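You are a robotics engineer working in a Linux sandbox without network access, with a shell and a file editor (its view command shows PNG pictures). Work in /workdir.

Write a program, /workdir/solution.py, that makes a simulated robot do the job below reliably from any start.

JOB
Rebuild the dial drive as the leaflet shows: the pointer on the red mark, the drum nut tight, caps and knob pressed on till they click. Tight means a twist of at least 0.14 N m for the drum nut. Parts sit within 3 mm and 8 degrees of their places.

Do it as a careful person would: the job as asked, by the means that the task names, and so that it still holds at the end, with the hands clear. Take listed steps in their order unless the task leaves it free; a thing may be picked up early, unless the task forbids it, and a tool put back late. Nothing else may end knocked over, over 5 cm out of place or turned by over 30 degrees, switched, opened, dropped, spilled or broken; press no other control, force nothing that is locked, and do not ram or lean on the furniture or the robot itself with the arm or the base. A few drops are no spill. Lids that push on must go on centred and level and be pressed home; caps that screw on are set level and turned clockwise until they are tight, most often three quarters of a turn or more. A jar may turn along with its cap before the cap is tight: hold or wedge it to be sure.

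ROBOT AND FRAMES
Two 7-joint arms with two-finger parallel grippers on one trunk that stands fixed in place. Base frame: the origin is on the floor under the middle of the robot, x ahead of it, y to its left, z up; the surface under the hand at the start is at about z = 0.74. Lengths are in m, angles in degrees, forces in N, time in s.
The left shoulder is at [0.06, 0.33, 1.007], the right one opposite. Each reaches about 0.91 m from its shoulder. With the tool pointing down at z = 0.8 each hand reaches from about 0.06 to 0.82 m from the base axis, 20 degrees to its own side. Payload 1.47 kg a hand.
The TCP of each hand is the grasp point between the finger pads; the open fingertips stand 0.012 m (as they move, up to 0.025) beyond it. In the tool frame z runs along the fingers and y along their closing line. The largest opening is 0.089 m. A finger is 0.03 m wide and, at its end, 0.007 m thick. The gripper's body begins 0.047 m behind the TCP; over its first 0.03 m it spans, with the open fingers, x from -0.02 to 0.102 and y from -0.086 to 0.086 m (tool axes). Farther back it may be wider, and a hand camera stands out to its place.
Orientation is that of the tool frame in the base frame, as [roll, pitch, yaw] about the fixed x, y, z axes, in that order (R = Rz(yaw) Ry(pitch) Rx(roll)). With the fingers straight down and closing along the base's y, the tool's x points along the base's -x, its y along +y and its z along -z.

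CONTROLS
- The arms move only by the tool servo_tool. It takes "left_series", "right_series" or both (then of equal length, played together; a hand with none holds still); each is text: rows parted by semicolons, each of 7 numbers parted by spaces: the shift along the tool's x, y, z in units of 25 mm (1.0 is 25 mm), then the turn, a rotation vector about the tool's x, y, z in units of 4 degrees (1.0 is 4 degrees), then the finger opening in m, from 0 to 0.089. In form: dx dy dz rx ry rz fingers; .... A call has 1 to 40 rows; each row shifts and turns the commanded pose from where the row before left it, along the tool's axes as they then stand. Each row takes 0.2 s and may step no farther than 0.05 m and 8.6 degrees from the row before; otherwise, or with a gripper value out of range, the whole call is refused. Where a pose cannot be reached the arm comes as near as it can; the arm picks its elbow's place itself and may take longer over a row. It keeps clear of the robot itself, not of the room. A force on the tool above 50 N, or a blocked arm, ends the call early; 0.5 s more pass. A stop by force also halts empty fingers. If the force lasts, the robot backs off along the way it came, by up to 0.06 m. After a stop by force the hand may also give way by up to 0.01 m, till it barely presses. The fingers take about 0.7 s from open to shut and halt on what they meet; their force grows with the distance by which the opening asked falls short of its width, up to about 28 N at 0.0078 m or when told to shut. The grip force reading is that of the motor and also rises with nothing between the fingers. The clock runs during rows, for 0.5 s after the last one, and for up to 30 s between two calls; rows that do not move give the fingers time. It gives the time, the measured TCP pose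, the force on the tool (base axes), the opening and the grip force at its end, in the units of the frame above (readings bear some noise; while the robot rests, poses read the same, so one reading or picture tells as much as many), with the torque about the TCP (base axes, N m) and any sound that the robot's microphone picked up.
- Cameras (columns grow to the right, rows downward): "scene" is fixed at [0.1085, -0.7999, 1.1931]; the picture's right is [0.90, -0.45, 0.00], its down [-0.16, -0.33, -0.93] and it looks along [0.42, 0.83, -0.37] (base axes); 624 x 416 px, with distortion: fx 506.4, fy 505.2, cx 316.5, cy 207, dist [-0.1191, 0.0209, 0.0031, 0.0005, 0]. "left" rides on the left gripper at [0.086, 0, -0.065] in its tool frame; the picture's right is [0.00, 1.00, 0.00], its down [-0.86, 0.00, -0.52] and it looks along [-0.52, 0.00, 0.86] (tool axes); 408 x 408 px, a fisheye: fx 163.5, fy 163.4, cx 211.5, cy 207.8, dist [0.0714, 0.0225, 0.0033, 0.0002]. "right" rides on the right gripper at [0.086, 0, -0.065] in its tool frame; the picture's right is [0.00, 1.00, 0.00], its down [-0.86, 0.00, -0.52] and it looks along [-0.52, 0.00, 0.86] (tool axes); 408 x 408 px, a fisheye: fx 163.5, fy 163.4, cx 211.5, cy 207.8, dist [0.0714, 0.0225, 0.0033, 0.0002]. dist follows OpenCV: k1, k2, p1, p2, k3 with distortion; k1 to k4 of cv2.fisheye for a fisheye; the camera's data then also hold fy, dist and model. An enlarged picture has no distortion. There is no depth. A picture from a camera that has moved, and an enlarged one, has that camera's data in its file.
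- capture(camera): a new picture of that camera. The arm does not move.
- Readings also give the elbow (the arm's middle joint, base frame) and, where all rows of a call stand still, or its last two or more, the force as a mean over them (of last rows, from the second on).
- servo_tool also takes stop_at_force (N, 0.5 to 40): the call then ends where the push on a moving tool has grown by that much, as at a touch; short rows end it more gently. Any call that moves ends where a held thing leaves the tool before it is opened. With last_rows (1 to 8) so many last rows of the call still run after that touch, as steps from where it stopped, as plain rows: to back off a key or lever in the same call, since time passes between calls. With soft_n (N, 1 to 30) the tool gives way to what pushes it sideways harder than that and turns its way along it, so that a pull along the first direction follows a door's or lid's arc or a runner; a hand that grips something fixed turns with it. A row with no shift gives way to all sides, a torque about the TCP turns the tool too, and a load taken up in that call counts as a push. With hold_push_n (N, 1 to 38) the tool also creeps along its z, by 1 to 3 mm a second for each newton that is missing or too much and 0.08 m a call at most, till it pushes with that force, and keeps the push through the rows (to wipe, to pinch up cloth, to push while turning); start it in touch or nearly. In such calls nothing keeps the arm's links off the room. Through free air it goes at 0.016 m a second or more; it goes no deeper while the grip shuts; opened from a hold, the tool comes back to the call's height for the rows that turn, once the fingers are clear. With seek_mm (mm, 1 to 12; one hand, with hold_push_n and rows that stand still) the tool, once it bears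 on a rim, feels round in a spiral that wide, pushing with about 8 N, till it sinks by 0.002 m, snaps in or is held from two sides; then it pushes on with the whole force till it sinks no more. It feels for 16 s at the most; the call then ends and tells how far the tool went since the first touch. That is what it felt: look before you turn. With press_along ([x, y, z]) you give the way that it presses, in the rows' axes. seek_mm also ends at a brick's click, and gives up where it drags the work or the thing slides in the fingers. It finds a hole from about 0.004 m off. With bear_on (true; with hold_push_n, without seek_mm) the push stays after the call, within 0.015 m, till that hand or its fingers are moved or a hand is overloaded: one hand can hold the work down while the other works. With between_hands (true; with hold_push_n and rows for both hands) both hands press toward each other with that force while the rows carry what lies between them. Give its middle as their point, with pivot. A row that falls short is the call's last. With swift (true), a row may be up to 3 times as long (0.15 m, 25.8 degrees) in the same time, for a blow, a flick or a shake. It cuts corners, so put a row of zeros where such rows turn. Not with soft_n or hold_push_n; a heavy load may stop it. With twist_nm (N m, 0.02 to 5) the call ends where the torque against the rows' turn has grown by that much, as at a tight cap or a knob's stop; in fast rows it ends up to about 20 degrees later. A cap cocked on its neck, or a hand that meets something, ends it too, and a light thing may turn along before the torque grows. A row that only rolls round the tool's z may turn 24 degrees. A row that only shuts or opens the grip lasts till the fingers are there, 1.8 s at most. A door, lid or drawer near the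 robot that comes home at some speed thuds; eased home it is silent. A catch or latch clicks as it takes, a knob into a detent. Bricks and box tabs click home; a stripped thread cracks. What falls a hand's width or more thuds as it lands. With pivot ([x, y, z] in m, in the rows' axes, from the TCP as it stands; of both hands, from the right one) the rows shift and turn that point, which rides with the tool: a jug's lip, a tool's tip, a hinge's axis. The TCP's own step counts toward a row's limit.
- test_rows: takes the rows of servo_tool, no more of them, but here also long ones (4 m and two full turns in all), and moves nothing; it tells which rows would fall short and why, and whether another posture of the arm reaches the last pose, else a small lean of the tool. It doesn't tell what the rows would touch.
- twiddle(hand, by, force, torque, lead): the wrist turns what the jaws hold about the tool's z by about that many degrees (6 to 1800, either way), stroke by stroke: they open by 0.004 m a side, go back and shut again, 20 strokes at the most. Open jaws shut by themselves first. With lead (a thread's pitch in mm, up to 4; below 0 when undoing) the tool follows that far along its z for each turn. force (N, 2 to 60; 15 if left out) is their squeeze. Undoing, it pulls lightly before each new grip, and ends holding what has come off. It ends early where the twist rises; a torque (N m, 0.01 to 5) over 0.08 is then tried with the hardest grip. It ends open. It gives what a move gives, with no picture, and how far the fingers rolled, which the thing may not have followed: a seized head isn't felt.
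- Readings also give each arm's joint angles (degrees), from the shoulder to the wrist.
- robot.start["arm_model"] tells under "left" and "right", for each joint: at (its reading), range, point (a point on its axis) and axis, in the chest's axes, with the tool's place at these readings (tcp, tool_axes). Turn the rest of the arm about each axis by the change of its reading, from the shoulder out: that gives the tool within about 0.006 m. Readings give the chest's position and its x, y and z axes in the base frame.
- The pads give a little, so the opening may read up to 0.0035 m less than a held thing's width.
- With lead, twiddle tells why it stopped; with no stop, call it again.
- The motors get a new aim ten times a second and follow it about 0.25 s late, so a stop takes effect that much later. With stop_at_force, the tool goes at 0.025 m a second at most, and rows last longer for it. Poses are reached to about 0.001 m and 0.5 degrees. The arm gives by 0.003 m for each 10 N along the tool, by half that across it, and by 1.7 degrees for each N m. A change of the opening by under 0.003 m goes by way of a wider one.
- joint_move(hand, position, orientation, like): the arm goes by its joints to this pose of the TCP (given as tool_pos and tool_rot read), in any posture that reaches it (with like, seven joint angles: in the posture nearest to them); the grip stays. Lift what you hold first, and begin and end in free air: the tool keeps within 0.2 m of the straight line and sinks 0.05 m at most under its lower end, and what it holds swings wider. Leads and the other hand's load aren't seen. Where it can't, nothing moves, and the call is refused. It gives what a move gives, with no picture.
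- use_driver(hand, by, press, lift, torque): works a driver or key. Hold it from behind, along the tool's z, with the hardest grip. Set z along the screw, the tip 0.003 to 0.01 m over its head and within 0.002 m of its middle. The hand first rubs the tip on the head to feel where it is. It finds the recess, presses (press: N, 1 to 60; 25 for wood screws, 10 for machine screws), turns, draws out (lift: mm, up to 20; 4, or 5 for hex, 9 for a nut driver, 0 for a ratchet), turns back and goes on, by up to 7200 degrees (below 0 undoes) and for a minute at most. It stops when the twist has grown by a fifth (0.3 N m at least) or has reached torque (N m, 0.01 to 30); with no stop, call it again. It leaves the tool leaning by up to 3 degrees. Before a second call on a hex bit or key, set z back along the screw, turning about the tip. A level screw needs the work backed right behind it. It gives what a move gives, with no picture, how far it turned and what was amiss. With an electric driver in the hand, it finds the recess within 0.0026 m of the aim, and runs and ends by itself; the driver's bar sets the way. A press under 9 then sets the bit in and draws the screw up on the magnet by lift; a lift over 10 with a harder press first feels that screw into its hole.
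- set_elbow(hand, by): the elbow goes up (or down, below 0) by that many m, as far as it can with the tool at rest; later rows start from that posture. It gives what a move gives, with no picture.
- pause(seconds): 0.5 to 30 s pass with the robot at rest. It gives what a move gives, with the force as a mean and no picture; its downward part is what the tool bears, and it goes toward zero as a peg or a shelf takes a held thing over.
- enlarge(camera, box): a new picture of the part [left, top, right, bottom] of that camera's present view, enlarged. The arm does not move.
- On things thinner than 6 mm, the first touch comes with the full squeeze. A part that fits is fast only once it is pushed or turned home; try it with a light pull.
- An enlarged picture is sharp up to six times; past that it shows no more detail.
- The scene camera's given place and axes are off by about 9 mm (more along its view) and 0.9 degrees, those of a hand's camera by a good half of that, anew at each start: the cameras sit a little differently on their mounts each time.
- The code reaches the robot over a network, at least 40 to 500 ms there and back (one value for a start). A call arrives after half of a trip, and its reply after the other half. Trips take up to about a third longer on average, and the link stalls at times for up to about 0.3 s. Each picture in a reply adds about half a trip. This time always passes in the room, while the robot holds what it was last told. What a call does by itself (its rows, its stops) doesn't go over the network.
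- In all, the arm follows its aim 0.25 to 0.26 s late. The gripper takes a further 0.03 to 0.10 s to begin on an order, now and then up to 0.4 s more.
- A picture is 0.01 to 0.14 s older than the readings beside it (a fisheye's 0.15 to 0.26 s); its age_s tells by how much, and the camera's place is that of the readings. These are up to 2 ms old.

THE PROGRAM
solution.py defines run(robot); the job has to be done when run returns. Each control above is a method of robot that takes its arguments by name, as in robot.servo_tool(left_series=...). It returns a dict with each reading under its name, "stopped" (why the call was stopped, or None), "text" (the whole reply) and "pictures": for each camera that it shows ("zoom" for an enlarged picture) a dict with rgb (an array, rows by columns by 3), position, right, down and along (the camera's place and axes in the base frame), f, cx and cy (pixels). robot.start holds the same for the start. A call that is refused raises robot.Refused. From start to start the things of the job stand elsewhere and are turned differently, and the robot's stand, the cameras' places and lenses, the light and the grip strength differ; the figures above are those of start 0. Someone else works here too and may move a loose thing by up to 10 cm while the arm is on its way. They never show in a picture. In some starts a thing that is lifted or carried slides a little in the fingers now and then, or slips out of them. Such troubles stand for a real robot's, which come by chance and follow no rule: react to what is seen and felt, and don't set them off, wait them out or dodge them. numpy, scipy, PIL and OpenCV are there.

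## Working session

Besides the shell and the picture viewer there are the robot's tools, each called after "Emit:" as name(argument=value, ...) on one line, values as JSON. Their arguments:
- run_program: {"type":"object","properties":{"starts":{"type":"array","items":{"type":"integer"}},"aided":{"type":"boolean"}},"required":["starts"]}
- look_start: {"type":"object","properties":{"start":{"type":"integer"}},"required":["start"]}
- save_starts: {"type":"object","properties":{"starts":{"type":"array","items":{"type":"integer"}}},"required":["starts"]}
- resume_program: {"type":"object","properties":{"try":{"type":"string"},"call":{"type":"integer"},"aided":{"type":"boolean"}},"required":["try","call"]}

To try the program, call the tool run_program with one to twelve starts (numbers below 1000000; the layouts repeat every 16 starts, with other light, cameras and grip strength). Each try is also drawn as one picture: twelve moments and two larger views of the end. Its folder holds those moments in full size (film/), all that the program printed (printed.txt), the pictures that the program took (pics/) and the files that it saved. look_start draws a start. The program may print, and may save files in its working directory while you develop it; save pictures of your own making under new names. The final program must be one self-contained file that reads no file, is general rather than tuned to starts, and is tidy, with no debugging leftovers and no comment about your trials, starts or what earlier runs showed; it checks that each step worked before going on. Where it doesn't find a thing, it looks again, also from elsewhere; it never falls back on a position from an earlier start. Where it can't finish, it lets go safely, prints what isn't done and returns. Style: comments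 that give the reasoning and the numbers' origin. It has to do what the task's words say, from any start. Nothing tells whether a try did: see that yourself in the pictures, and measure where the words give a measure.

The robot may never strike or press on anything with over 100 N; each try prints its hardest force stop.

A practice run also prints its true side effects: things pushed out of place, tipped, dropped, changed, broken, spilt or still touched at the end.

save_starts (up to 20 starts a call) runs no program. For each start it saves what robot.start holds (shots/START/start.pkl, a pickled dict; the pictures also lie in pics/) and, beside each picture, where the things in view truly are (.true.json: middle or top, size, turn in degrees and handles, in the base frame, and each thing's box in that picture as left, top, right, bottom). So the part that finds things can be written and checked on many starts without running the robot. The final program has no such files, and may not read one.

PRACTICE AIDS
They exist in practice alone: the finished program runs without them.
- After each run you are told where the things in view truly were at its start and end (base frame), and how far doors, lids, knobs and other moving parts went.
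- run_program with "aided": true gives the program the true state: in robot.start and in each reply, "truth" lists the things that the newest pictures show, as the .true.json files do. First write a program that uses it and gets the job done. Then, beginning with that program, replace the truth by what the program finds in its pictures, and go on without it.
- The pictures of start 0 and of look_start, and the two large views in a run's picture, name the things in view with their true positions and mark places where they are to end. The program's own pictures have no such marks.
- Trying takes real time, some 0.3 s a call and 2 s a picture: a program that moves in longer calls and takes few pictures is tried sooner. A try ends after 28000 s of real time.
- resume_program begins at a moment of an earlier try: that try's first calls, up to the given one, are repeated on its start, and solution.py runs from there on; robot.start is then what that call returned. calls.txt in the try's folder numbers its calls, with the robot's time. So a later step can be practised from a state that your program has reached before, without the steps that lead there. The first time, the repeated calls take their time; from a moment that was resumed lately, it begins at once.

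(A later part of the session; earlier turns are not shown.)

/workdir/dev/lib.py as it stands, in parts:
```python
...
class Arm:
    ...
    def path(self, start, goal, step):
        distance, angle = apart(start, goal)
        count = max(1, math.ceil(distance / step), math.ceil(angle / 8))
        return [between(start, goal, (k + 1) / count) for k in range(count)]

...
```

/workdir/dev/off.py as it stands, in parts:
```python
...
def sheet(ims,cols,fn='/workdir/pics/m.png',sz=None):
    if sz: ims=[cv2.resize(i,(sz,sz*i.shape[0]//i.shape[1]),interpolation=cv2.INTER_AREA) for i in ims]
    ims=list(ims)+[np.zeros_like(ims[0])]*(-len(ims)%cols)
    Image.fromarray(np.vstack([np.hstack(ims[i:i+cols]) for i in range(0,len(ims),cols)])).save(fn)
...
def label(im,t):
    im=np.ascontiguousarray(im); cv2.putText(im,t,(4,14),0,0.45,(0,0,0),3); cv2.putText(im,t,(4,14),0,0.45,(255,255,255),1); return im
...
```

Emit:
run_program(starts=[224,239,178,186,172,174])

```text
start 224: the program ran to its end; ended at 824 s after 452 calls; force stops 0; side effects: none; picture: runs/057_start224/film.png
truly, at the start (base frame, m): dial drive chassis middle [0.68, -0.084, 0.781], turned -95.0 degrees; nylon pulley middle [0.622, 0.16, 0.755], turned -165.0 degrees; nylon pulley middle [0.592, 0.114, 0.755], turned 78.0 degrees; nylon pulley middle [0.442, 0.177, 0.744], turned 123.0 degrees; cord drum middle [0.431, -0.326, 0.761], turned 92.0 degrees; zinc flywheel middle [0.557, -0.259, 0.758], turned -84.0 degrees; orange pointer middle [0.498, 0.084, 0.759], turned 96.0 degrees; red axle cap middle [0.452, -0.074, 0.757], turned 106.0 degrees; red axle cap middle [0.459, -0.152, 0.757], turned 121.0 degrees; red axle cap middle [0.605, -0.356, 0.757], turned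 109.0 degrees; drum nut middle [0.426, 0.018, 0.757], turned 176.0 degrees; black drive knob middle [0.545, -0.162, 0.761], turned -26.0 degrees; green job board middle [0.585, -0.115, 0.745], turned -90.0 degrees; blue t-shirt middle [0.622, 0.338, 0.788]; wash basket middle [0.6, 0.33, 0.765], turned -180.0 degrees
truly, at the end (base frame, m): dial drive chassis middle [0.679, -0.084, 0.781], turned -95.0 degrees; nylon pulley middle [0.67, -0.091, 0.781], turned -108.0 degrees; nylon pulley middle [0.712, -0.199, 0.781], turned 28.0 degrees; nylon pulley middle [0.732, 0.024, 0.781], turned 48.0 degrees; cord drum middle [0.666, -0.02, 0.787], turned 112.0 degrees; zinc flywheel middle [0.648, -0.153, 0.782], turned -80.0 degrees; orange pointer middle [0.717, -0.031, 0.782], turned -95.0 degrees; red axle cap middle [0.732, 0.024, 0.792], turned 109.0 degrees; red axle cap middle [0.67, -0.091, 0.792], turned 127.0 degrees; red axle cap middle [0.712, -0.199, 0.792], turned 125.0 degrees; drum nut middle [0.666, -0.02, 0.803], turned 135.0 degrees; black drive knob middle [0.648, -0.153, 0.799], turned -30.0 degrees; green job board middle [0.585, -0.115, 0.745], turned -90.0 degrees; blue t-shirt middle [0.625, 0.345, 0.788]; wash basket middle [0.602, 0.339, 0.765], turned 178.0 degrees

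start 239: the program ran to its end; ended at 1014 s after 540 calls; force stops 0; side effects: none; picture: runs/057_start239/film.png
truly, at the start (base frame, m): dial drive chassis middle [0.485, 0.023, 0.781], turned -89.0 degrees; nylon pulley middle [0.373, 0.026, 0.755], turned 116.0 degrees; nylon pulley middle [0.679, 0.03, 0.755], turned 166.0 degrees; nylon pulley middle [0.695, -0.049, 0.755], turned -44.0 degrees; cord drum middle [0.694, -0.213, 0.761], turned 48.0 degrees; zinc flywheel middle [0.348, -0.049, 0.753], turned -65.0 degrees; orange pointer middle [0.415, 0.219, 0.759], turned 54.0 degrees; red axle cap middle [0.622, 0.178, 0.757], turned -49.0 degrees; red axle cap middle [0.591, 0.234, 0.757], turned 77.0 degrees; red axle cap middle [0.462, 0.215, 0.757], turned 98.0 degrees; drum nut middle [0.397, 0.273, 0.75], turned -12.0 degrees; black drive knob middle [0.467, -0.156, 0.761], turned -19.0 degrees; green job board middle [0.535, -0.015, 0.745], turned -90.0 degrees; blue t-shirt middle [0.573, 0.438, 0.788]; wash basket middle [0.55, 0.43, 0.765], turned 180.0 degrees; folded blue t-shirt middle [0.534, -0.464, 0.769], turned -89.0 degrees
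truly, at the end (base frame, m): dial drive chassis middle [0.484, 0.024, 0.781], turned -89.0 degrees; nylon pulley middle [0.475, 0.016, 0.781], turned 106.0 degrees; nylon pulley middle [0.525, 0.137, 0.781], turned -155.0 degrees; nylon pulley middle [0.53, -0.087, 0.781], turned -81.0 degrees; cord drum middle [0.464, 0.085, 0.787], turned 56.0 degrees; zinc flywheel middle [0.461, -0.048, 0.782], turned -50.0 degrees; orange pointer middle [0.517, 0.081, 0.782], turned -89.0 degrees; red axle cap middle [0.53, -0.087, 0.792], turned -68.0 degrees; red axle cap middle [0.525, 0.137, 0.792], turned 68.0 degrees; red axle cap middle [0.476, 0.016, 0.792], turned 79.0 degrees; drum nut middle [0.464, 0.086, 0.803], turned -120.0 degrees; black drive knob middle [0.461, -0.048, 0.799], turned -6.0 degrees; green job board middle [0.535, -0.015, 0.745], turned -90.0 degrees; blue t-shirt middle [0.574, 0.443, 0.788]; wash basket middle [0.551, 0.437, 0.765], turned 178.0 degrees; folded blue t-shirt middle [0.534, -0.464, 0.769], turned -89.0 degrees
flywheel: the fingers find no way to take the flywheel; looking again

start 178: the program ran to its end; ended at 891 s after 521 calls; force stops 0; side effects: none; picture: runs/057_start178/film.png
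truly, at the start (base frame, m): dial drive chassis middle [0.521, 0.035, 0.781], turned -90.0 degrees; nylon pulley middle [0.447, 0.269, 0.755], turned 65.0 degrees; nylon pulley middle [0.635, 0.18, 0.755], turned -136.0 degrees; nylon pulley middle [0.419, 0.006, 0.755], turned -91.0 degrees; cord drum middle [0.59, -0.171, 0.761], turned -112.0 degrees; zinc flywheel middle [0.378, 0.116, 0.758], turned -1.0 degrees; orange pointer middle [0.302, -0.11, 0.757], turned -47.0 degrees; red axle cap middle [0.611, -0.047, 0.757], turned -107.0 degrees; red axle cap middle [0.288, 0.142, 0.746], turned -60.0 degrees; red axle cap middle [0.565, 0.264, 0.757], turned -108.0 degrees; drum nut middle [0.368, 0.053, 0.757], turned 38.0 degrees; black drive knob middle [0.496, -0.185, 0.761], turned -88.0 degrees; green job board middle [0.485, 0.035, 0.745], turned -90.0 degrees; folded blue t-shirt middle [0.484, -0.414, 0.769], turned -89.0 degrees; folded blue t-shirt middle [0.501, -0.409, 0.749], turned -91.0 degrees; blue t-shirt middle [0.522, 0.488, 0.788]
truly, at the end (base frame, m): dial drive chassis middle [0.521, 0.035, 0.781], turned -90.0 degrees; nylon pulley middle [0.563, 0.147, 0.781], turned 83.0 degrees; nylon pulley middle [0.512, 0.027, 0.781], turned -153.0 degrees; nylon pulley middle [0.564, -0.076, 0.781], turned -147.0 degrees; cord drum middle [0.501, 0.097, 0.787], turned -90.0 degrees; zinc flywheel middle [0.496, -0.037, 0.782], turned -4.0 degrees; orange pointer middle [0.554, 0.091, 0.782], turned -90.0 degrees; red axle cap middle [0.564, -0.077, 0.792], turned -100.0 degrees; red axle cap middle [0.512, 0.027, 0.792], turned -51.0 degrees; red axle cap middle [0.563, 0.147, 0.792], turned -119.0 degrees; drum nut middle [0.501,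 0.097, 0.803], turned 4.0 degrees; black drive knob middle [0.496, -0.037, 0.799], turned -79.0 degrees; green job board middle [0.485, 0.035, 0.745], turned -90.0 degrees; folded blue t-shirt middle [0.484, -0.414, 0.769], turned -89.0 degrees; folded blue t-shirt middle [0.501, -0.409, 0.749], turned -91.0 degrees; blue t-shirt middle [0.522, 0.488, 0.788]

start 186: the program ran to its end; ended at 1290 s after 767 calls; force stops 0; side effects: none; picture: runs/057_start186/film.png
truly, at the start (base frame, m): dial drive chassis middle [0.621, -0.065, 0.781], turned -90.0 degrees; nylon pulley middle [0.759, 0.001, 0.751], turned 91.0 degrees; nylon pulley middle [0.707, 0.112, 0.755], turned -165.0 degrees; nylon pulley middle [0.72, 0.154, 0.755], turned 24.0 degrees; cord drum middle [0.46, -0.29, 0.761], turned 176.0 degrees; zinc flywheel middle [0.445, -0.21, 0.758], turned 117.0 degrees; orange pointer middle [0.435, -0.071, 0.759], turned 58.0 degrees; red axle cap middle [0.412, 0.057, 0.746], turned -55.0 degrees; red axle cap middle [0.399, 0.115, 0.746], turned 23.0 degrees; red axle cap middle [0.434, 0.202, 0.757], turned -44.0 degrees; drum nut middle [0.73, -0.246, 0.757], turned -40.0 degrees; black drive knob middle [0.399, -0.019, 0.75], turned -106.0 degrees; blue t-shirt middle [0.622, 0.388, 0.788]; green job board middle [0.585, -0.065, 0.745], turned -90.0 degrees; wash basket middle [0.6, 0.38, 0.765], turned -180.0 degrees
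truly, at the end (base frame, m): dial drive chassis middle [0.621, -0.065, 0.781], turned -90.0 degrees; nylon pulley middle [0.664, 0.047, 0.781], turned -14.0 degrees; nylon pulley middle [0.664, -0.177, 0.781], turned 117.0 degrees; nylon pulley middle [0.612, -0.073, 0.781], turned 6.0 degrees; cord drum middle [0.602, -0.003, 0.787], turned -159.0 degrees; zinc flywheel middle [0.596, -0.137, 0.782], turned 116.0 degrees; orange pointer middle [0.655, -0.009, 0.782], turned -90.0 degrees; red axle cap middle [0.664, -0.177, 0.792], turned -83.0 degrees; red axle cap middle [0.612, -0.073, 0.792], turned 2.0 degrees; red axle cap middle [0.664, 0.047, 0.792], turned -83.0 degrees; drum nut middle [0.602, -0.003, 0.803], turned -32.0 degrees; black drive knob middle [0.596, -0.137, 0.799], turned -137.0 degrees; green job board middle [0.585, -0.065, 0.745], turned -90.0 degrees; blue t-shirt middle [0.622, 0.388, 0.788]; wash basket middle [0.6, 0.38, 0.765], turned -180.0 degrees; folded blue t-shirt middle [0.584, -0.514, 0.769], turned -89.0 degrees
pulley: the left arm was halted (stopped in row 19 (left hand): the held thing left the tool; the commanded pose is now the measured one); looking again
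pointer: the fingers closed to 0.0 mm on the pointer; looking again
nut: the right arm was halted (stopped in row 11 (right hand): the held thing left the tool; the commanded pose is now the measured one); looking again

start 172: the program ran to its end; ended at 986 s after 499 calls; force stops 0; side effects: none; picture: runs/057_start172/film.png
truly, at the start (base frame, m): dial drive chassis middle [0.68, -0.018, 0.781], turned 76.0 degrees; nylon pulley middle [0.47, 0.218, 0.755], turned -15.0 degrees; nylon pulley middle [0.609, 0.193, 0.755], turned -136.0 degrees; nylon pulley middle [0.448, 0.161, 0.755], turned 125.0 degrees; cord drum middle [0.643, -0.219, 0.761], turned 75.0 degrees; zinc flywheel middle [0.399, -0.052, 0.753], turned -134.0 degrees; orange pointer middle [0.475, -0.097, 0.759], turned 61.0 degrees; red axle cap middle [0.528, -0.145, 0.757], turned -56.0 degrees; red axle cap middle [0.529, 0.019, 0.757], turned -41.0 degrees; red axle cap middle [0.547, -0.024, 0.757], turned -68.0 degrees; drum nut middle [0.432, 0.082, 0.757], turned -20.0 degrees; black drive knob middle [0.544, -0.228, 0.761], turned 72.0 degrees; green job board middle [0.585, -0.015, 0.745], turned -90.0 degrees; blue t-shirt middle [0.622, 0.438, 0.788]; folded blue t-shirt middle [0.584, -0.464, 0.769], turned -89.0 degrees; wash basket middle [0.6, 0.43, 0.765], turned -180.0 degrees
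truly, at the end (base frame, m): dial drive chassis middle [0.68, -0.019, 0.781], turned 76.0 degrees; nylon pulley middle [0.667, 0.101, 0.781], turned 0.0 degrees; nylon pulley middle [0.691, -0.013, 0.781], turned -171.0 degrees; nylon pulley middle [0.611, -0.116, 0.781], turned 45.0 degrees; cord drum middle [0.683, -0.084, 0.787], turned 94.0 degrees; zinc flywheel middle [0.723, 0.045, 0.782], turned 80.0 degrees; orange pointer middle [0.634, -0.066, 0.782], turned 75.0 degrees; red axle cap middle [0.611, -0.117, 0.792], turned -52.0 degrees; red axle cap middle [0.667, 0.1, 0.792], turned -40.0 degrees; red axle cap middle [0.691, -0.013, 0.792], turned -52.0 degrees; drum nut middle [0.683, -0.084, 0.803], turned -62.0 degrees; black drive knob middle [0.723, 0.045, 0.799], turned 121.0 degrees; green job board middle [0.585, -0.015, 0.745], turned -90.0 degrees; blue t-shirt middle [0.622, 0.438, 0.788]; folded blue t-shirt middle [0.584, -0.464, 0.769], turned -89.0 degrees; wash basket middle [0.6, 0.43, 0.765], turned -180.0 degrees

start 174: the program ran to its end; ended at 1342 s after 756 calls; force stops 0; side effects: none; picture: runs/057_start174/film.png
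truly, at the start (base frame, m): dial drive chassis middle [0.657, -0.046, 0.781], turned 88.0 degrees; nylon pulley middle [0.516, 0.138, 0.755], turned -176.0 degrees; nylon pulley middle [0.481, 0.027, 0.755], turned 63.0 degrees; nylon pulley middle [0.751, 0.194, 0.755], turned -164.0 degrees; cord drum middle [0.79, 0.102, 0.761], turned -5.0 degrees; zinc flywheel middle [0.62, -0.215, 0.758], turned -90.0 degrees; orange pointer middle [0.445, -0.173, 0.748], turned -79.0 degrees; red axle cap middle [0.635, 0.136, 0.757], turned 77.0 degrees; red axle cap middle [0.667, 0.111, 0.757], turned -35.0 degrees; red axle cap middle [0.53, -0.244, 0.757], turned 41.0 degrees; drum nut middle [0.776, -0.124, 0.757], turned 168.0 degrees; black drive knob middle [0.497, -0.165, 0.761], turned -178.0 degrees; green job board middle [0.635, -0.015, 0.745], turned -90.0 degrees
truly, at the end (base frame, m): dial drive chassis middle [0.657, -0.046, 0.781], turned 88.0 degrees; nylon pulley middle [0.666, -0.038, 0.781], turned 163.0 degrees; nylon pulley middle [0.609, -0.156, 0.781], turned 12.0 degrees; nylon pulley middle [0.618, 0.067, 0.781], turned -141.0 degrees; cord drum middle [0.673, -0.109, 0.787], turned -23.0 degrees; zinc flywheel middle [0.685, 0.025, 0.782], turned -6.0 degrees; orange pointer middle [0.621, -0.101, 0.782], turned 88.0 degrees; red axle cap middle [0.618, 0.067, 0.792], turned 73.0 degrees; red axle cap middle [0.666, -0.039, 0.792], turned -124.0 degrees; red axle cap middle [0.609, -0.156, 0.792], turned 45.0 degrees; drum nut middle [0.673, -0.109, 0.803], turned -134.0 degrees; black drive knob middle [0.684, 0.025, 0.799], turned -164.0 degrees; green job board middle [0.635, -0.015, 0.745], turned -90.0 degrees; blue t-shirt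 middle [0.675, 0.437, 0.787]; folded blue t-shirt middle [0.634, -0.464, 0.769], turned -89.0 degrees; wash basket middle [0.651, 0.43, 0.765], turned -180.0 degrees
flywheel: a finger met something beside the flywheel; looking again
```

```bash
cd /workdir; cmp solution.py dev/sol_057.py && echo same; ls; ls -dt runs/* 2>/dev/null | head
```

```text
same
__pycache__
dev
pics
runs
shots
solution.py
start0
tt.py
runs/057_start174
runs/057_start186
runs/057_start239
runs/057_start172
runs/057_start178
runs/057_start224
runs/056_start180
runs/055_start162
runs/054_start170
runs/054_start169
```

Emit:
run_program(starts=[167,168,173,177,179,181])

```text
start 167: the program ran to its end; ended at 755 s after 443 calls; force stops 0; side effects: none; picture: runs/058_start167/film.png
truly, at the start (base frame, m): dial drive chassis middle [0.533, -0.158, 0.781], turned -91.0 degrees; nylon pulley middle [0.496, 0.024, 0.755], turned 142.0 degrees; nylon pulley middle [0.531, 0.108, 0.755], turned 143.0 degrees; nylon pulley middle [0.624, -0.165, 0.755], turned 180.0 degrees; cord drum middle [0.529, -0.348, 0.761], turned -165.0 degrees; zinc flywheel middle [0.376, -0.268, 0.758], turned -176.0 degrees; orange pointer middle [0.424, -0.358, 0.759], turned 161.0 degrees; red axle cap middle [0.447, -0.102, 0.757], turned 13.0 degrees; red axle cap middle [0.373, -0.038, 0.757], turned -55.0 degrees; red axle cap middle [0.58, 0.055, 0.757], turned 177.0 degrees; drum nut middle [0.297, -0.232, 0.746], turned 118.0 degrees; black drive knob middle [0.623, -0.297, 0.761], turned 78.0 degrees; green job board middle [0.497, -0.157, 0.745], turned -91.0 degrees; blue t-shirt middle [0.522, 0.288, 0.788]; wash basket middle [0.5, 0.28, 0.765], turned -180.0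 degrees; dial drive leaflet middle [0.842, -0.164, 0.873], turned -86.0 degrees
truly, at the end (base frame, m): dial drive chassis middle [0.532, -0.158, 0.781], turned -91.0 degrees; nylon pulley middle [0.523, -0.165, 0.781], turned 127.0 degrees; nylon pulley middle [0.577, -0.047, 0.781], turned 87.0 degrees; nylon pulley middle [0.573, -0.27, 0.781], turned 125.0 degrees; cord drum middle [0.514, -0.095, 0.787], turned -130.0 degrees; zinc flywheel middle [0.506, -0.229, 0.782], turned -176.0 degrees; orange pointer middle [0.566, -0.102, 0.782], turned -91.0 degrees; red axle cap middle [0.573, -0.27, 0.792], turned -24.0 degrees; red axle cap middle [0.523, -0.166, 0.792], turned -76.0 degrees; red axle cap middle [0.577, -0.046, 0.792], turned 170.0 degrees; drum nut middle [0.514, -0.095, 0.803], turned 70.0 degrees; black drive knob middle [0.506, -0.229, 0.799], turned 76.0 degrees; blue t-shirt middle [0.522, 0.288, 0.788]; green job board middle [0.497, -0.157, 0.745], turned -91.0 degrees; wash basket middle [0.5, 0.28, 0.765], turned -180.0 degrees

start 168: the program ran to its end; ended at 817 s after 510 calls; force stops 0; side effects: none; picture: runs/058_start168/film.png
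truly, at the start (base frame, m): dial drive chassis middle [0.571, -0.015, 0.781], turned -90.0 degrees; nylon pulley middle [0.507, 0.257, 0.755], turned 120.0 degrees; nylon pulley middle [0.599, 0.229, 0.755], turned -8.0 degrees; nylon pulley middle [0.396, -0.049, 0.755], turned -92.0 degrees; cord drum middle [0.684, -0.16, 0.761], turned -164.0 degrees; zinc flywheel middle [0.35, -0.161, 0.753], turned 67.0 degrees; orange pointer middle [0.454, 0.018, 0.759], turned -2.0 degrees; red axle cap middle [0.646, 0.228, 0.757], turned 125.0 degrees; red axle cap middle [0.493, -0.237, 0.757], turned 51.0 degrees; red axle cap middle [0.666, 0.018, 0.757], turned -97.0 degrees; drum nut middle [0.566, -0.186, 0.757], turned 157.0 degrees; black drive knob middle [0.474, -0.164, 0.761], turned 136.0 degrees; green job board middle [0.535, -0.015, 0.745], turned -90.0 degrees; blue t-shirt middle [0.572, 0.438, 0.788]; wash basket middle [0.55, 0.43, 0.765], turned -180.0 degrees
truly, at the end (base frame, m): dial drive chassis middle [0.569, -0.015, 0.781], turned -89.0 degrees; nylon pulley middle [0.611, 0.097, 0.781], turned 109.0 degrees; nylon pulley middle [0.561, -0.023, 0.781], turned -31.0 degrees; nylon pulley middle [0.614, -0.126, 0.781], turned -138.0 degrees; cord drum middle [0.55, 0.047, 0.787], turned -143.0 degrees; zinc flywheel middle [0.546, -0.087, 0.782], turned 27.0 degrees; orange pointer middle [0.602, 0.042, 0.782], turned -89.0 degrees; red axle cap middle [0.611, 0.098, 0.792], turned 121.0 degrees; red axle cap middle [0.614, -0.126, 0.792], turned 55.0 degrees; red axle cap middle [0.56, -0.023, 0.792], turned -110.0 degrees; drum nut middle [0.549, 0.047, 0.803], turned 159.0 degrees; black drive knob middle [0.545, -0.087, 0.799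], turned 131.0 degrees; green job board middle [0.535, -0.015, 0.745], turned -90.0 degrees; blue t-shirt middle [0.572, 0.438, 0.788]; wash basket middle [0.55, 0.43, 0.765], turned -180.0 degrees; folded blue t-shirt middle [0.534, -0.464, 0.769], turned -89.0 degrees

start 173: the program ran to its end; ended at 1110 s after 608 calls; force stops 0; side effects: none; picture: runs/058_start173/film.png
truly, at the start (base frame, m): dial drive chassis middle [0.571, -0.065, 0.781], turned -90.0 degrees; nylon pulley middle [0.411, 0.047, 0.755], turned -177.0 degrees; nylon pulley middle [0.453, 0.17, 0.755], turned 105.0 degrees; nylon pulley middle [0.63, 0.119, 0.755], turned 59.0 degrees; cord drum middle [0.682, -0.225, 0.761], turned -107.0 degrees; zinc flywheel middle [0.675, 0.01, 0.758], turned 105.0 degrees; orange pointer middle [0.344, -0.244, 0.757], turned 90.0 degrees; red axle cap middle [0.397, -0.156, 0.757], turned 153.0 degrees; red axle cap middle [0.672, 0.078, 0.757], turned -169.0 degrees; red axle cap middle [0.579, 0.11, 0.757], turned 124.0 degrees; drum nut middle [0.545, -0.231, 0.757], turned -87.0 degrees; black drive knob middle [0.671, -0.137, 0.761], turned 156.0 degrees; green job board middle [0.535, -0.065, 0.745], turned -90.0 degrees; folded blue t-shirt middle [0.534, -0.514, 0.769], turned -89.0 degrees; folded blue t-shirt middle [0.551, -0.509, 0.749], turned -91.0 degrees
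truly, at the end (base frame, m): dial drive chassis middle [0.57, -0.065, 0.781], turned -90.0 degrees; nylon pulley middle [0.614, -0.177, 0.781], turned 127.0 degrees; nylon pulley middle [0.613, 0.047, 0.781], turned 135.0 degrees; nylon pulley middle [0.561, -0.073, 0.781], turned 43.0 degrees; cord drum middle [0.551, -0.003, 0.787], turned -90.0 degrees; zinc flywheel middle [0.545, -0.137, 0.782], turned 76.0 degrees; orange pointer middle [0.604, -0.008, 0.782], turned -90.0 degrees; red axle cap middle [0.614, -0.177, 0.792], turned 139.0 degrees; red axle cap middle [0.561, -0.073, 0.792], turned 175.0 degrees; red axle cap middle [0.613, 0.047, 0.792], turned 126.0 degrees; drum nut middle [0.551, -0.003, 0.803], turned -62.0 degrees; black drive knob middle [0.546, -0.137, 0.799], turned 152.0 degrees; green job board middle [0.535, -0.065, 0.745], turned -90.0 degrees; blue t-shirt middle [0.572, 0.388, 0.788]; wash basket middle [0.55, 0.38, 0.765], turned -180.0 degrees; folded blue t-shirt middle [0.534, -0.514, 0.769], turned -89.0 degrees
nut: the right arm was halted (stopped in row 7 (right hand): the held thing left the tool; the commanded pose is now the measured one); looking again

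start 177: the program ran to its end; ended at 971 s after 571 calls; force stops 0; side effects: none; picture: runs/058_start177/film.png
truly, at the start (base frame, m): dial drive chassis middle [0.555, -0.007, 0.781], turned 103.0 degrees; nylon pulley middle [0.355, 0.158, 0.744], turned -61.0 degrees; nylon pulley middle [0.422, 0.139, 0.755], turned -34.0 degrees; nylon pulley middle [0.34, -0.025, 0.744], turned -77.0 degrees; cord drum middle [0.578, -0.208, 0.761], turned -109.0 degrees; zinc flywheel middle [0.702, -0.099, 0.757], turned 76.0 degrees; orange pointer middle [0.387, -0.181, 0.759], turned -138.0 degrees; red axle cap middle [0.402, -0.037, 0.757], turned 123.0 degrees; red axle cap middle [0.407, 0.216, 0.757], turned -3.0 degrees; red axle cap middle [0.354, -0.127, 0.746], turned -58.0 degrees; drum nut middle [0.44, -0.17, 0.757], turned 103.0 degrees; black drive knob middle [0.347, 0.074, 0.75], turned 65.0 degrees; green job board middle [0.535, -0.015, 0.745], turned -90.0 degrees; folded blue t-shirt middle [0.534, -0.464, 0.769], turned -89.0 degrees; folded blue t-shirt middle [0.551, -0.459, 0.749], turned -91.0 degrees; blue t-shirt middle [0.572, 0.438, 0.788]
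truly, at the end (base frame, m): dial drive chassis middle [0.555, -0.007, 0.781], turned 103.0 degrees; nylon pulley middle [0.489, 0.092, 0.781], turned 23.0 degrees; nylon pulley middle [0.562, 0.002, 0.781], turned -51.0 degrees; nylon pulley middle [0.538, -0.126, 0.781], turned -116.0 degrees; cord drum middle [0.588, -0.064, 0.787], turned -94.0 degrees; zinc flywheel middle [0.564, 0.069, 0.782], turned 83.0 degrees; orange pointer middle [0.535, -0.068, 0.782], turned 103.0 degrees; red axle cap middle [0.562, 0.003, 0.792], turned 117.0 degrees; red axle cap middle [0.489, 0.092, 0.792], turned -8.0 degrees; red axle cap middle [0.538, -0.126, 0.792], turned -82.0 degrees; drum nut middle [0.588, -0.064, 0.803], turned 95.0 degrees; black drive knob middle [0.564, 0.068, 0.799], turned 82.0 degrees; green job board middle [0.535, -0.015, 0.745], turned -90.0 degrees; blue t-shirt middle [0.572, 0.438, 0.788]; wash basket middle [0.55, 0.43, 0.765], turned -180.0 degrees; folded blue t-shirt middle [0.534, -0.464, 0.769], turned -89.0 degrees
cap: the cap is not where it was; looking again

start 179: the program ran to its end; ended at 1001 s after 558 calls; force stops 0; side effects: none; picture: runs/058_start179/film.png
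truly, at the start (base frame, m): dial drive chassis middle [0.678, -0.016, 0.781], turned 75.0 degrees; nylon pulley middle [0.556, -0.022, 0.755], turned 56.0 degrees; nylon pulley middle [0.624, 0.246, 0.755], turned -37.0 degrees; nylon pulley middle [0.435, 0.188, 0.755], turned -173.0 degrees; cord drum middle [0.722, -0.217, 0.761], turned 108.0 degrees; zinc flywheel middle [0.426, -0.202, 0.758], turned 9.0 degrees; orange pointer middle [0.494, -0.24, 0.759], turned 110.0 degrees; red axle cap middle [0.508, 0.228, 0.757], turned 168.0 degrees; red axle cap middle [0.441, 0.234, 0.757], turned 38.0 degrees; red axle cap middle [0.477, -0.171, 0.757], turned -114.0 degrees; drum nut middle [0.576, -0.221, 0.757], turned 18.0 degrees; black drive knob middle [0.409, -0.09, 0.756], turned 50.0 degrees; green job board middle [0.585, -0.015, 0.745], turned -90.0 degrees; blue t-shirt middle [0.622, 0.438, 0.788]; folded blue t-shirt middle [0.584, -0.464, 0.769], turned -89.0 degrees; wash basket middle [0.6, 0.43, 0.765], turned -180.0 degrees
truly, at the end (base frame, m): dial drive chassis middle [0.678, -0.017, 0.781], turned 75.0 degrees; nylon pulley middle [0.608, -0.114, 0.781], turned -4.0 degrees; nylon pulley middle [0.665, 0.103, 0.781], turned -59.0 degrees; nylon pulley middle [0.689, -0.011, 0.781], turned 177.0 degrees; cord drum middle [0.681, -0.081, 0.787], turned 121.0 degrees; zinc flywheel middle [0.72, 0.046, 0.782], turned -81.0 degrees; orange pointer middle [0.631, -0.063, 0.782], turned 75.0 degrees; red axle cap middle [0.689, -0.011, 0.792], turned 146.0 degrees; red axle cap middle [0.665, 0.103, 0.792], turned 28.0 degrees; red axle cap middle [0.608, -0.114, 0.792], turned 34.0 degrees; drum nut middle [0.681, -0.081, 0.803],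 turned 3.0 degrees; black drive knob middle [0.721, 0.047, 0.799], turned -101.0 degrees; green job board middle [0.585, -0.015, 0.745], turned -90.0 degrees; blue t-shirt middle [0.622, 0.438, 0.788]; wash basket middle [0.6, 0.43, 0.765], turned -180.0 degrees; folded blue t-shirt middle [0.584, -0.464, 0.769], turned -89.0 degrees
cap: the cap is not where it was; looking again

start 181: the program ran to its end; ended at 954 s after 460 calls; force stops 0; side effects: none; picture: runs/058_start181/film.png
truly, at the start (base frame, m): dial drive chassis middle [0.582, -0.058, 0.781], turned -89.0 degrees; nylon pulley middle [0.495, -0.036, 0.755], turned -11.0 degrees; nylon pulley middle [0.466, -0.123, 0.755], turned 29.0 degrees; nylon pulley middle [0.674, -0.034, 0.755], turned 78.0 degrees; cord drum middle [0.641, -0.272, 0.761], turned -69.0 degrees; zinc flywheel middle [0.399, -0.07, 0.758], turned 177.0 degrees; orange pointer middle [0.367, -0.288, 0.753], turned -165.0 degrees; red axle cap middle [0.687, 0.073, 0.757], turned 13.0 degrees; red axle cap middle [0.477, -0.276, 0.757], turned 82.0 degrees; drum nut middle [0.479, 0.165, 0.757], turned -71.0 degrees; black drive knob middle [0.375, -0.147, 0.757], turned 77.0 degrees; green job board middle [0.546, -0.059, 0.745], turned -89.0 degrees; blue t-shirt middle [0.572, 0.388, 0.788]; wash basket middle [0.55, 0.38, 0.765], turned -180.0 degrees; folded blue t-shirt middle [0.534, -0.514, 0.769], turned -89.0 degrees; folded blue t-shirt middle [0.551, -0.509, 0.749], turned -91.0 degrees
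truly, at the end (base frame, m): dial drive chassis middle [0.582, -0.059, 0.781], turned -89.0 degrees; nylon pulley middle [0.573, -0.067, 0.781], turned -27.0 degrees; nylon pulley middle [0.627, -0.17, 0.781], turned -5.0 degrees; nylon pulley middle [0.623, 0.054, 0.781], turned 33.0 degrees; cord drum middle [0.562, 0.003, 0.787], turned -49.0 degrees; zinc flywheel middle [0.558, -0.131, 0.782], turned 157.0 degrees; orange pointer middle [0.615, -0.002, 0.782], turned -89.0 degrees; red axle cap middle [0.573, -0.067, 0.792], turned -11.0 degrees; red axle cap middle [0.627, -0.17, 0.792], turned 81.0 degrees; red axle cap middle [0.623, 0.054, 0.792], turned 44.0 degrees; drum nut middle [0.562, 0.003, 0.803], turned -109.0 degrees; black drive knob middle [0.558, -0.131, 0.799], turned 33.0 degrees; blue t-shirt middle [0.572, 0.388, 0.788]; green job board middle [0.546, -0.059, 0.745], turned -89.0 degrees; wash basket middle [0.55, 0.38, 0.765], turned -180.0 degrees; folded blue t-shirt middle [0.534, -0.514, 0.769], turned -89.0 degrees
```

```bash
cd /workdir; cat dev/endchk.py | head -50; ls runs/058_start167 runs/057_start224; for d in runs/057_* runs/058_*; do echo "== $d"; cat $d/printed.txt | cut -c1-220; done
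```

```text
"""usage: endchk.py < text ; lines 'S: chassis x y yaw | name x y z [yaw] ...' taken from the run_program reply"""
import re, sys, numpy as np
SEATS = {"nylon pulley": ([(-112,43),(8,-9),(112,43)], .781), "red axle cap": ([(-112,43),(8,-9),(112,43)], .792),
         "cord drum": ([(-62,-19)], .787), "drum nut": ([(-62,-19)], .803), "zinc flywheel": ([(72,-25)], .782),
         "black drive knob": ([(72,-25)], .799), "orange pointer": ([(-56,33.5)], .782)}
for line in sys.stdin:
    if not line.strip(): continue
    tag = line.split(":")[0]
    items = re.findall(r"([a-z][a-z\- ]+?) middle \[([^\]]+)\](?:, turned (-?[\d.]+))?", line)
    items = [(n.strip(), np.array(eval(p)), float(t or 0)) for n, p, t in items]
    c = next(i for i in items if i[0].endswith("chassis"))
    a = np.radians(c[2]); R = np.array([[np.cos(a), -np.sin(a)], [np.sin(a), np.cos(a)]])
    worst, n, dz = 0, 0, 0
    for name, p, t in items:
        if name in SEATS:
            loc = (p - c[1])[:2] @ R * 1000
            d = min(np.linalg.norm(loc - s) for s in SEATS[name][0]); n += 1
            worst = max(worst, d); dz = max(dz, abs(p[2] - SEATS[name][1]) * 1000)
            if name == "orange pointer": ptr = (loc.round(1), t - c[2])
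    print(tag, "parts", n, "worst xy %.1f mm, worst z %.1f mm" % (worst, dz), "pointer", ptr)
runs/057_start224:
calls.txt
film
film.png
pics
printed.txt
solution.py

runs/058_start167:
calls.txt
film
film.png
pics
printed.txt
solution.py
== runs/057_start172
== runs/057_start174
flywheel: a finger met something beside the flywheel; looking again
== runs/057_start178
== runs/057_start186
pulley: the left arm was halted (stopped in row 19 (left hand): the held thing left the tool; the commanded pose is now the measured one); looking again
pointer: the fingers closed to 0.0 mm on the pointer; looking again
nut: the right arm was halted (stopped in row 11 (right hand): the held thing left the tool; the commanded pose is now the measured one); looking again
== runs/057_start224
== runs/057_start239
flywheel: the fingers find no way to take the flywheel; looking again
== runs/058_start167
== runs/058_start168
== runs/058_start173
nut: the right arm was halted (stopped in row 7 (right hand): the held thing left the tool; the commanded pose is now the measured one); looking again
== runs/058_start177
cap: the cap is not where it was; looking again
== runs/058_start179
cap: the cap is not where it was; looking again
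== runs/058_start181
```

```bash
cd /workdir/dev; sed -n 1,60p off.py | grep -n -A8 "def label\|def sheet"
```

```text
12:def sheet(ims,cols,fn='/workdir/pics/m.png',sz=None):
13-    if sz: ims=[cv2.resize(i,(sz,sz*i.shape[0]//i.shape[1]),interpolation=cv2.INTER_AREA) for i in ims]
14-    ims=list(ims)+[np.zeros_like(ims[0])]*(-len(ims)%cols)
15-    Image.fromarray(np.vstack([np.hstack(ims[i:i+cols]) for i in range(0,len(ims),cols)])).save(fn)
16-def dots(im,px,col=(0,0,255),r=1.0,k=1):
17-    for u in px:
18-        if np.all(abs(u)<3000): cv2.circle(im,tuple(((u*k+(k-1)/2)*16).astype(int).tolist()),int(r*16),col,-1,cv2.LINE_AA,4)
19-def datasets(): return sorted(glob.glob('/workdir/runs/01[12]*/data.pkl'),key=lambda f:int(f.split('start')[1].split('/')[0]))
20-def loaddata(fn):
--
60:def label(im,t):
```

```bash
cd /workdir; python3 dev/endchk.py <<'EOF'
167: dial drive chassis middle [0.532, -0.158, 0.781], turned -91.0 degrees; nylon pulley middle [0.523, -0.165, 0.781], turned 127.0 degrees; nylon pulley middle [0.577, -0.047, 0.781], turned 87.0 degrees; nylon pulley middle [0.573, -0.27, 0.781], turned 125.0 degrees; cord drum middle [0.514, -0.095, 0.787], turned -130.0 degrees; zinc flywheel middle [0.506, -0.229, 0.782], turned -176.0 degrees; orange pointer middle [0.566, -0.102, 0.782], turned -91.0 degrees; red axle cap middle [0.573, -0.27, 0.792], turned -24.0 degrees; red axle cap middle [0.523, -0.166, 0.792], turned -76.0 degrees; red axle cap middle [0.577, -0.046, 0.792], turned 170.0 degrees; drum nut middle [0.514, -0.095, 0.803], turned 70.0 degrees; black drive knob middle [0.506, -0.229, 0.799], turned 76.0 degrees
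168: dial drive chassis middle [0.569, -0.015, 0.781], turned -89.0 degrees; nylon pulley middle [0.611, 0.097, 0.781], turned 109.0 degrees; nylon pulley middle [0.561, -0.023, 0.781], turned -31.0 degrees; nylon pulley middle [0.614, -0.126, 0.781], turned -138.0 degrees; cord drum middle [0.55, 0.047, 0.787], turned -143.0 degrees; zinc flywheel middle [0.546, -0.087, 0.782], turned 27.0 degrees; orange pointer middle [0.602, 0.042, 0.782], turned -89.0 degrees; red axle cap middle [0.611, 0.098, 0.792], turned 121.0 degrees; red axle cap middle [0.614, -0.126, 0.792], turned 55.0 degrees; red axle cap middle [0.56, -0.023, 0.792], turned -110.0 degrees; drum nut middle [0.549, 0.047, 0.803], turned 159.0 degrees; black drive knob middle [0.545, -0.087, 0.799], turned 131.0 degrees
173: dial drive chassis middle [0.57, -0.065, 0.781], turned -90.0 degrees; nylon pulley middle [0.614, -0.177, 0.781], turned 127.0 degrees; nylon pulley middle [0.613, 0.047, 0.781], turned 135.0 degrees; nylon pulley middle [0.561, -0.073, 0.781], turned 43.0 degrees; cord drum middle [0.551, -0.003, 0.787], turned -90.0 degrees; zinc flywheel middle [0.545, -0.137, 0.782], turned 76.0 degrees; orange pointer middle [0.604, -0.008, 0.782], turned -90.0 degrees; red axle cap middle [0.614, -0.177, 0.792], turned 139.0 degrees; red axle cap middle [0.561, -0.073, 0.792], turned 175.0 degrees; red axle cap middle [0.613, 0.047, 0.792], turned 126.0 degrees; drum nut middle [0.551, -0.003, 0.803], turned -62.0 degrees; black drive knob middle [0.546, -0.137, 0.799], turned 152.0 degrees
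177: dial drive chassis middle [0.555, -0.007, 0.781], turned 103.0 degrees; nylon pulley middle [0.489, 0.092, 0.781], turned 23.0 degrees; nylon pulley middle [0.562, 0.002, 0.781], turned -51.0 degrees; nylon pulley middle [0.538, -0.126, 0.781], turned -116.0 degrees; cord drum middle [0.588, -0.064, 0.787], turned -94.0 degrees; zinc flywheel middle [0.564, 0.069, 0.782], turned 83.0 degrees; orange pointer middle [0.535, -0.068, 0.782], turned 103.0 degrees; red axle cap middle [0.562, 0.003, 0.792], turned 117.0 degrees; red axle cap middle [0.489, 0.092, 0.792], turned -8.0 degrees; red axle cap middle [0.538, -0.126, 0.792], turned -82.0 degrees; drum nut middle [0.588, -0.064, 0.803], turned 95.0 degrees; black drive knob middle [0.564, 0.068, 0.799], turned 82.0 degrees
179: dial drive chassis middle [0.678, -0.017, 0.781], turned 75.0 degrees; nylon pulley middle [0.608, -0.114, 0.781], turned -4.0 degrees; nylon pulley middle [0.665, 0.103, 0.781], turned -59.0 degrees; nylon pulley middle [0.689, -0.011, 0.781], turned 177.0 degrees; cord drum middle [0.681, -0.081, 0.787], turned 121.0 degrees; zinc flywheel middle [0.72, 0.046, 0.782], turned -81.0 degrees; orange pointer middle [0.631, -0.063, 0.782], turned 75.0 degrees; red axle cap middle [0.689, -0.011, 0.792], turned 146.0 degrees; red axle cap middle [0.665, 0.103, 0.792], turned 28.0 degrees; red axle cap middle [0.608, -0.114, 0.792], turned 34.0 degrees; drum nut middle [0.681, -0.081, 0.803], turned 3.0 degrees; black drive knob middle [0.721, 0.047, 0.799], turned -101.0 degrees
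181: dial drive chassis middle [0.582, -0.059, 0.781], turned -89.0 degrees; nylon pulley middle [0.573, -0.067, 0.781], turned -27.0 degrees; nylon pulley middle [0.627, -0.17, 0.781], turned -5.0 degrees; nylon pulley middle [0.623, 0.054, 0.781], turned 33.0 degrees; cord drum middle [0.562, 0.003, 0.787], turned -49.0 degrees; zinc flywheel middle [0.558, -0.131, 0.782], turned 157.0 degrees; orange pointer middle [0.615, -0.002, 0.782], turned -89.0 degrees; red axle cap middle [0.573, -0.067, 0.792], turned -11.0 degrees; red axle cap middle [0.627, -0.17, 0.792], turned 81.0 degrees; red axle cap middle [0.623, 0.054, 0.792], turned 44.0 degrees; drum nut middle [0.562, 0.003, 0.803], turned -109.0 degrees; black drive knob middle [0.558, -0.131, 0.799], turned 33.0 degrees
EOF
for d in runs/057_* runs/058_*; do echo "== $d clicks: $(grep -ci click $d/calls.txt)"; done; grep -i "twiddle\|twist" runs/058_start173/calls.txt | cut -c1-300 | tail -8
cd dev; python3 - <<'EOF'
from off import *
import glob,re,os
ims=[]
for d in sorted(glob.glob('/workdir/runs/05[78]_*')):
    z=sorted(glob.glob(d+'/pics/*zoom*.png'),key=lambda f:int(re.match(r'\d+',os.path.basename(f)).group()))
    im=np.array(Image.open(z[-3]).convert('RGB'))
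    im=cv2.resize(im,(420,420),interpolation=cv2.INTER_AREA)
    r=label(im,d.split('start')[1]); ims.append(im if r is None else r)
sheet(ims,4)
EOF
```

```text
167 parts 11 worst xy 0.9 mm, worst z 0.0 mm pointer (array([-56.6,  33. ]), 0.0)
168 parts 11 worst xy 1.2 mm, worst z 0.0 mm pointer (array([-56.4,  34. ]), 0.0)
173 parts 11 worst xy 1.1 mm, worst z 0.0 mm pointer (array([-57.,  34.]), 0.0)
177 parts 11 worst xy 1.2 mm, worst z 0.0 mm pointer (array([-54.9,  33.2]), 0.0)
179 parts 11 worst xy 1.1 mm, worst z 0.0 mm pointer (array([-56.6,  33.5]), 0.0)
181 parts 11 worst xy 0.6 mm, worst z 0.0 mm pointer (array([-56.4,  34. ]), 0.0)
== runs/057_start172 clicks: 0
== runs/057_start174 clicks: 0
== runs/057_start178 clicks: 0
== runs/057_start186 clicks: 0
== runs/057_start224 clicks: 0
== runs/057_start239 clicks: 0
== runs/058_start167 clicks: 0
== runs/058_start168 clicks: 0
== runs/058_start173 clicks: 0
== runs/058_start177 clicks: 0
== runs/058_start179 clicks: 0
== runs/058_start181 clicks: 0
556 967.3 s twiddle
569 1045.3 s twiddle
590 1082.6 s twiddle
```

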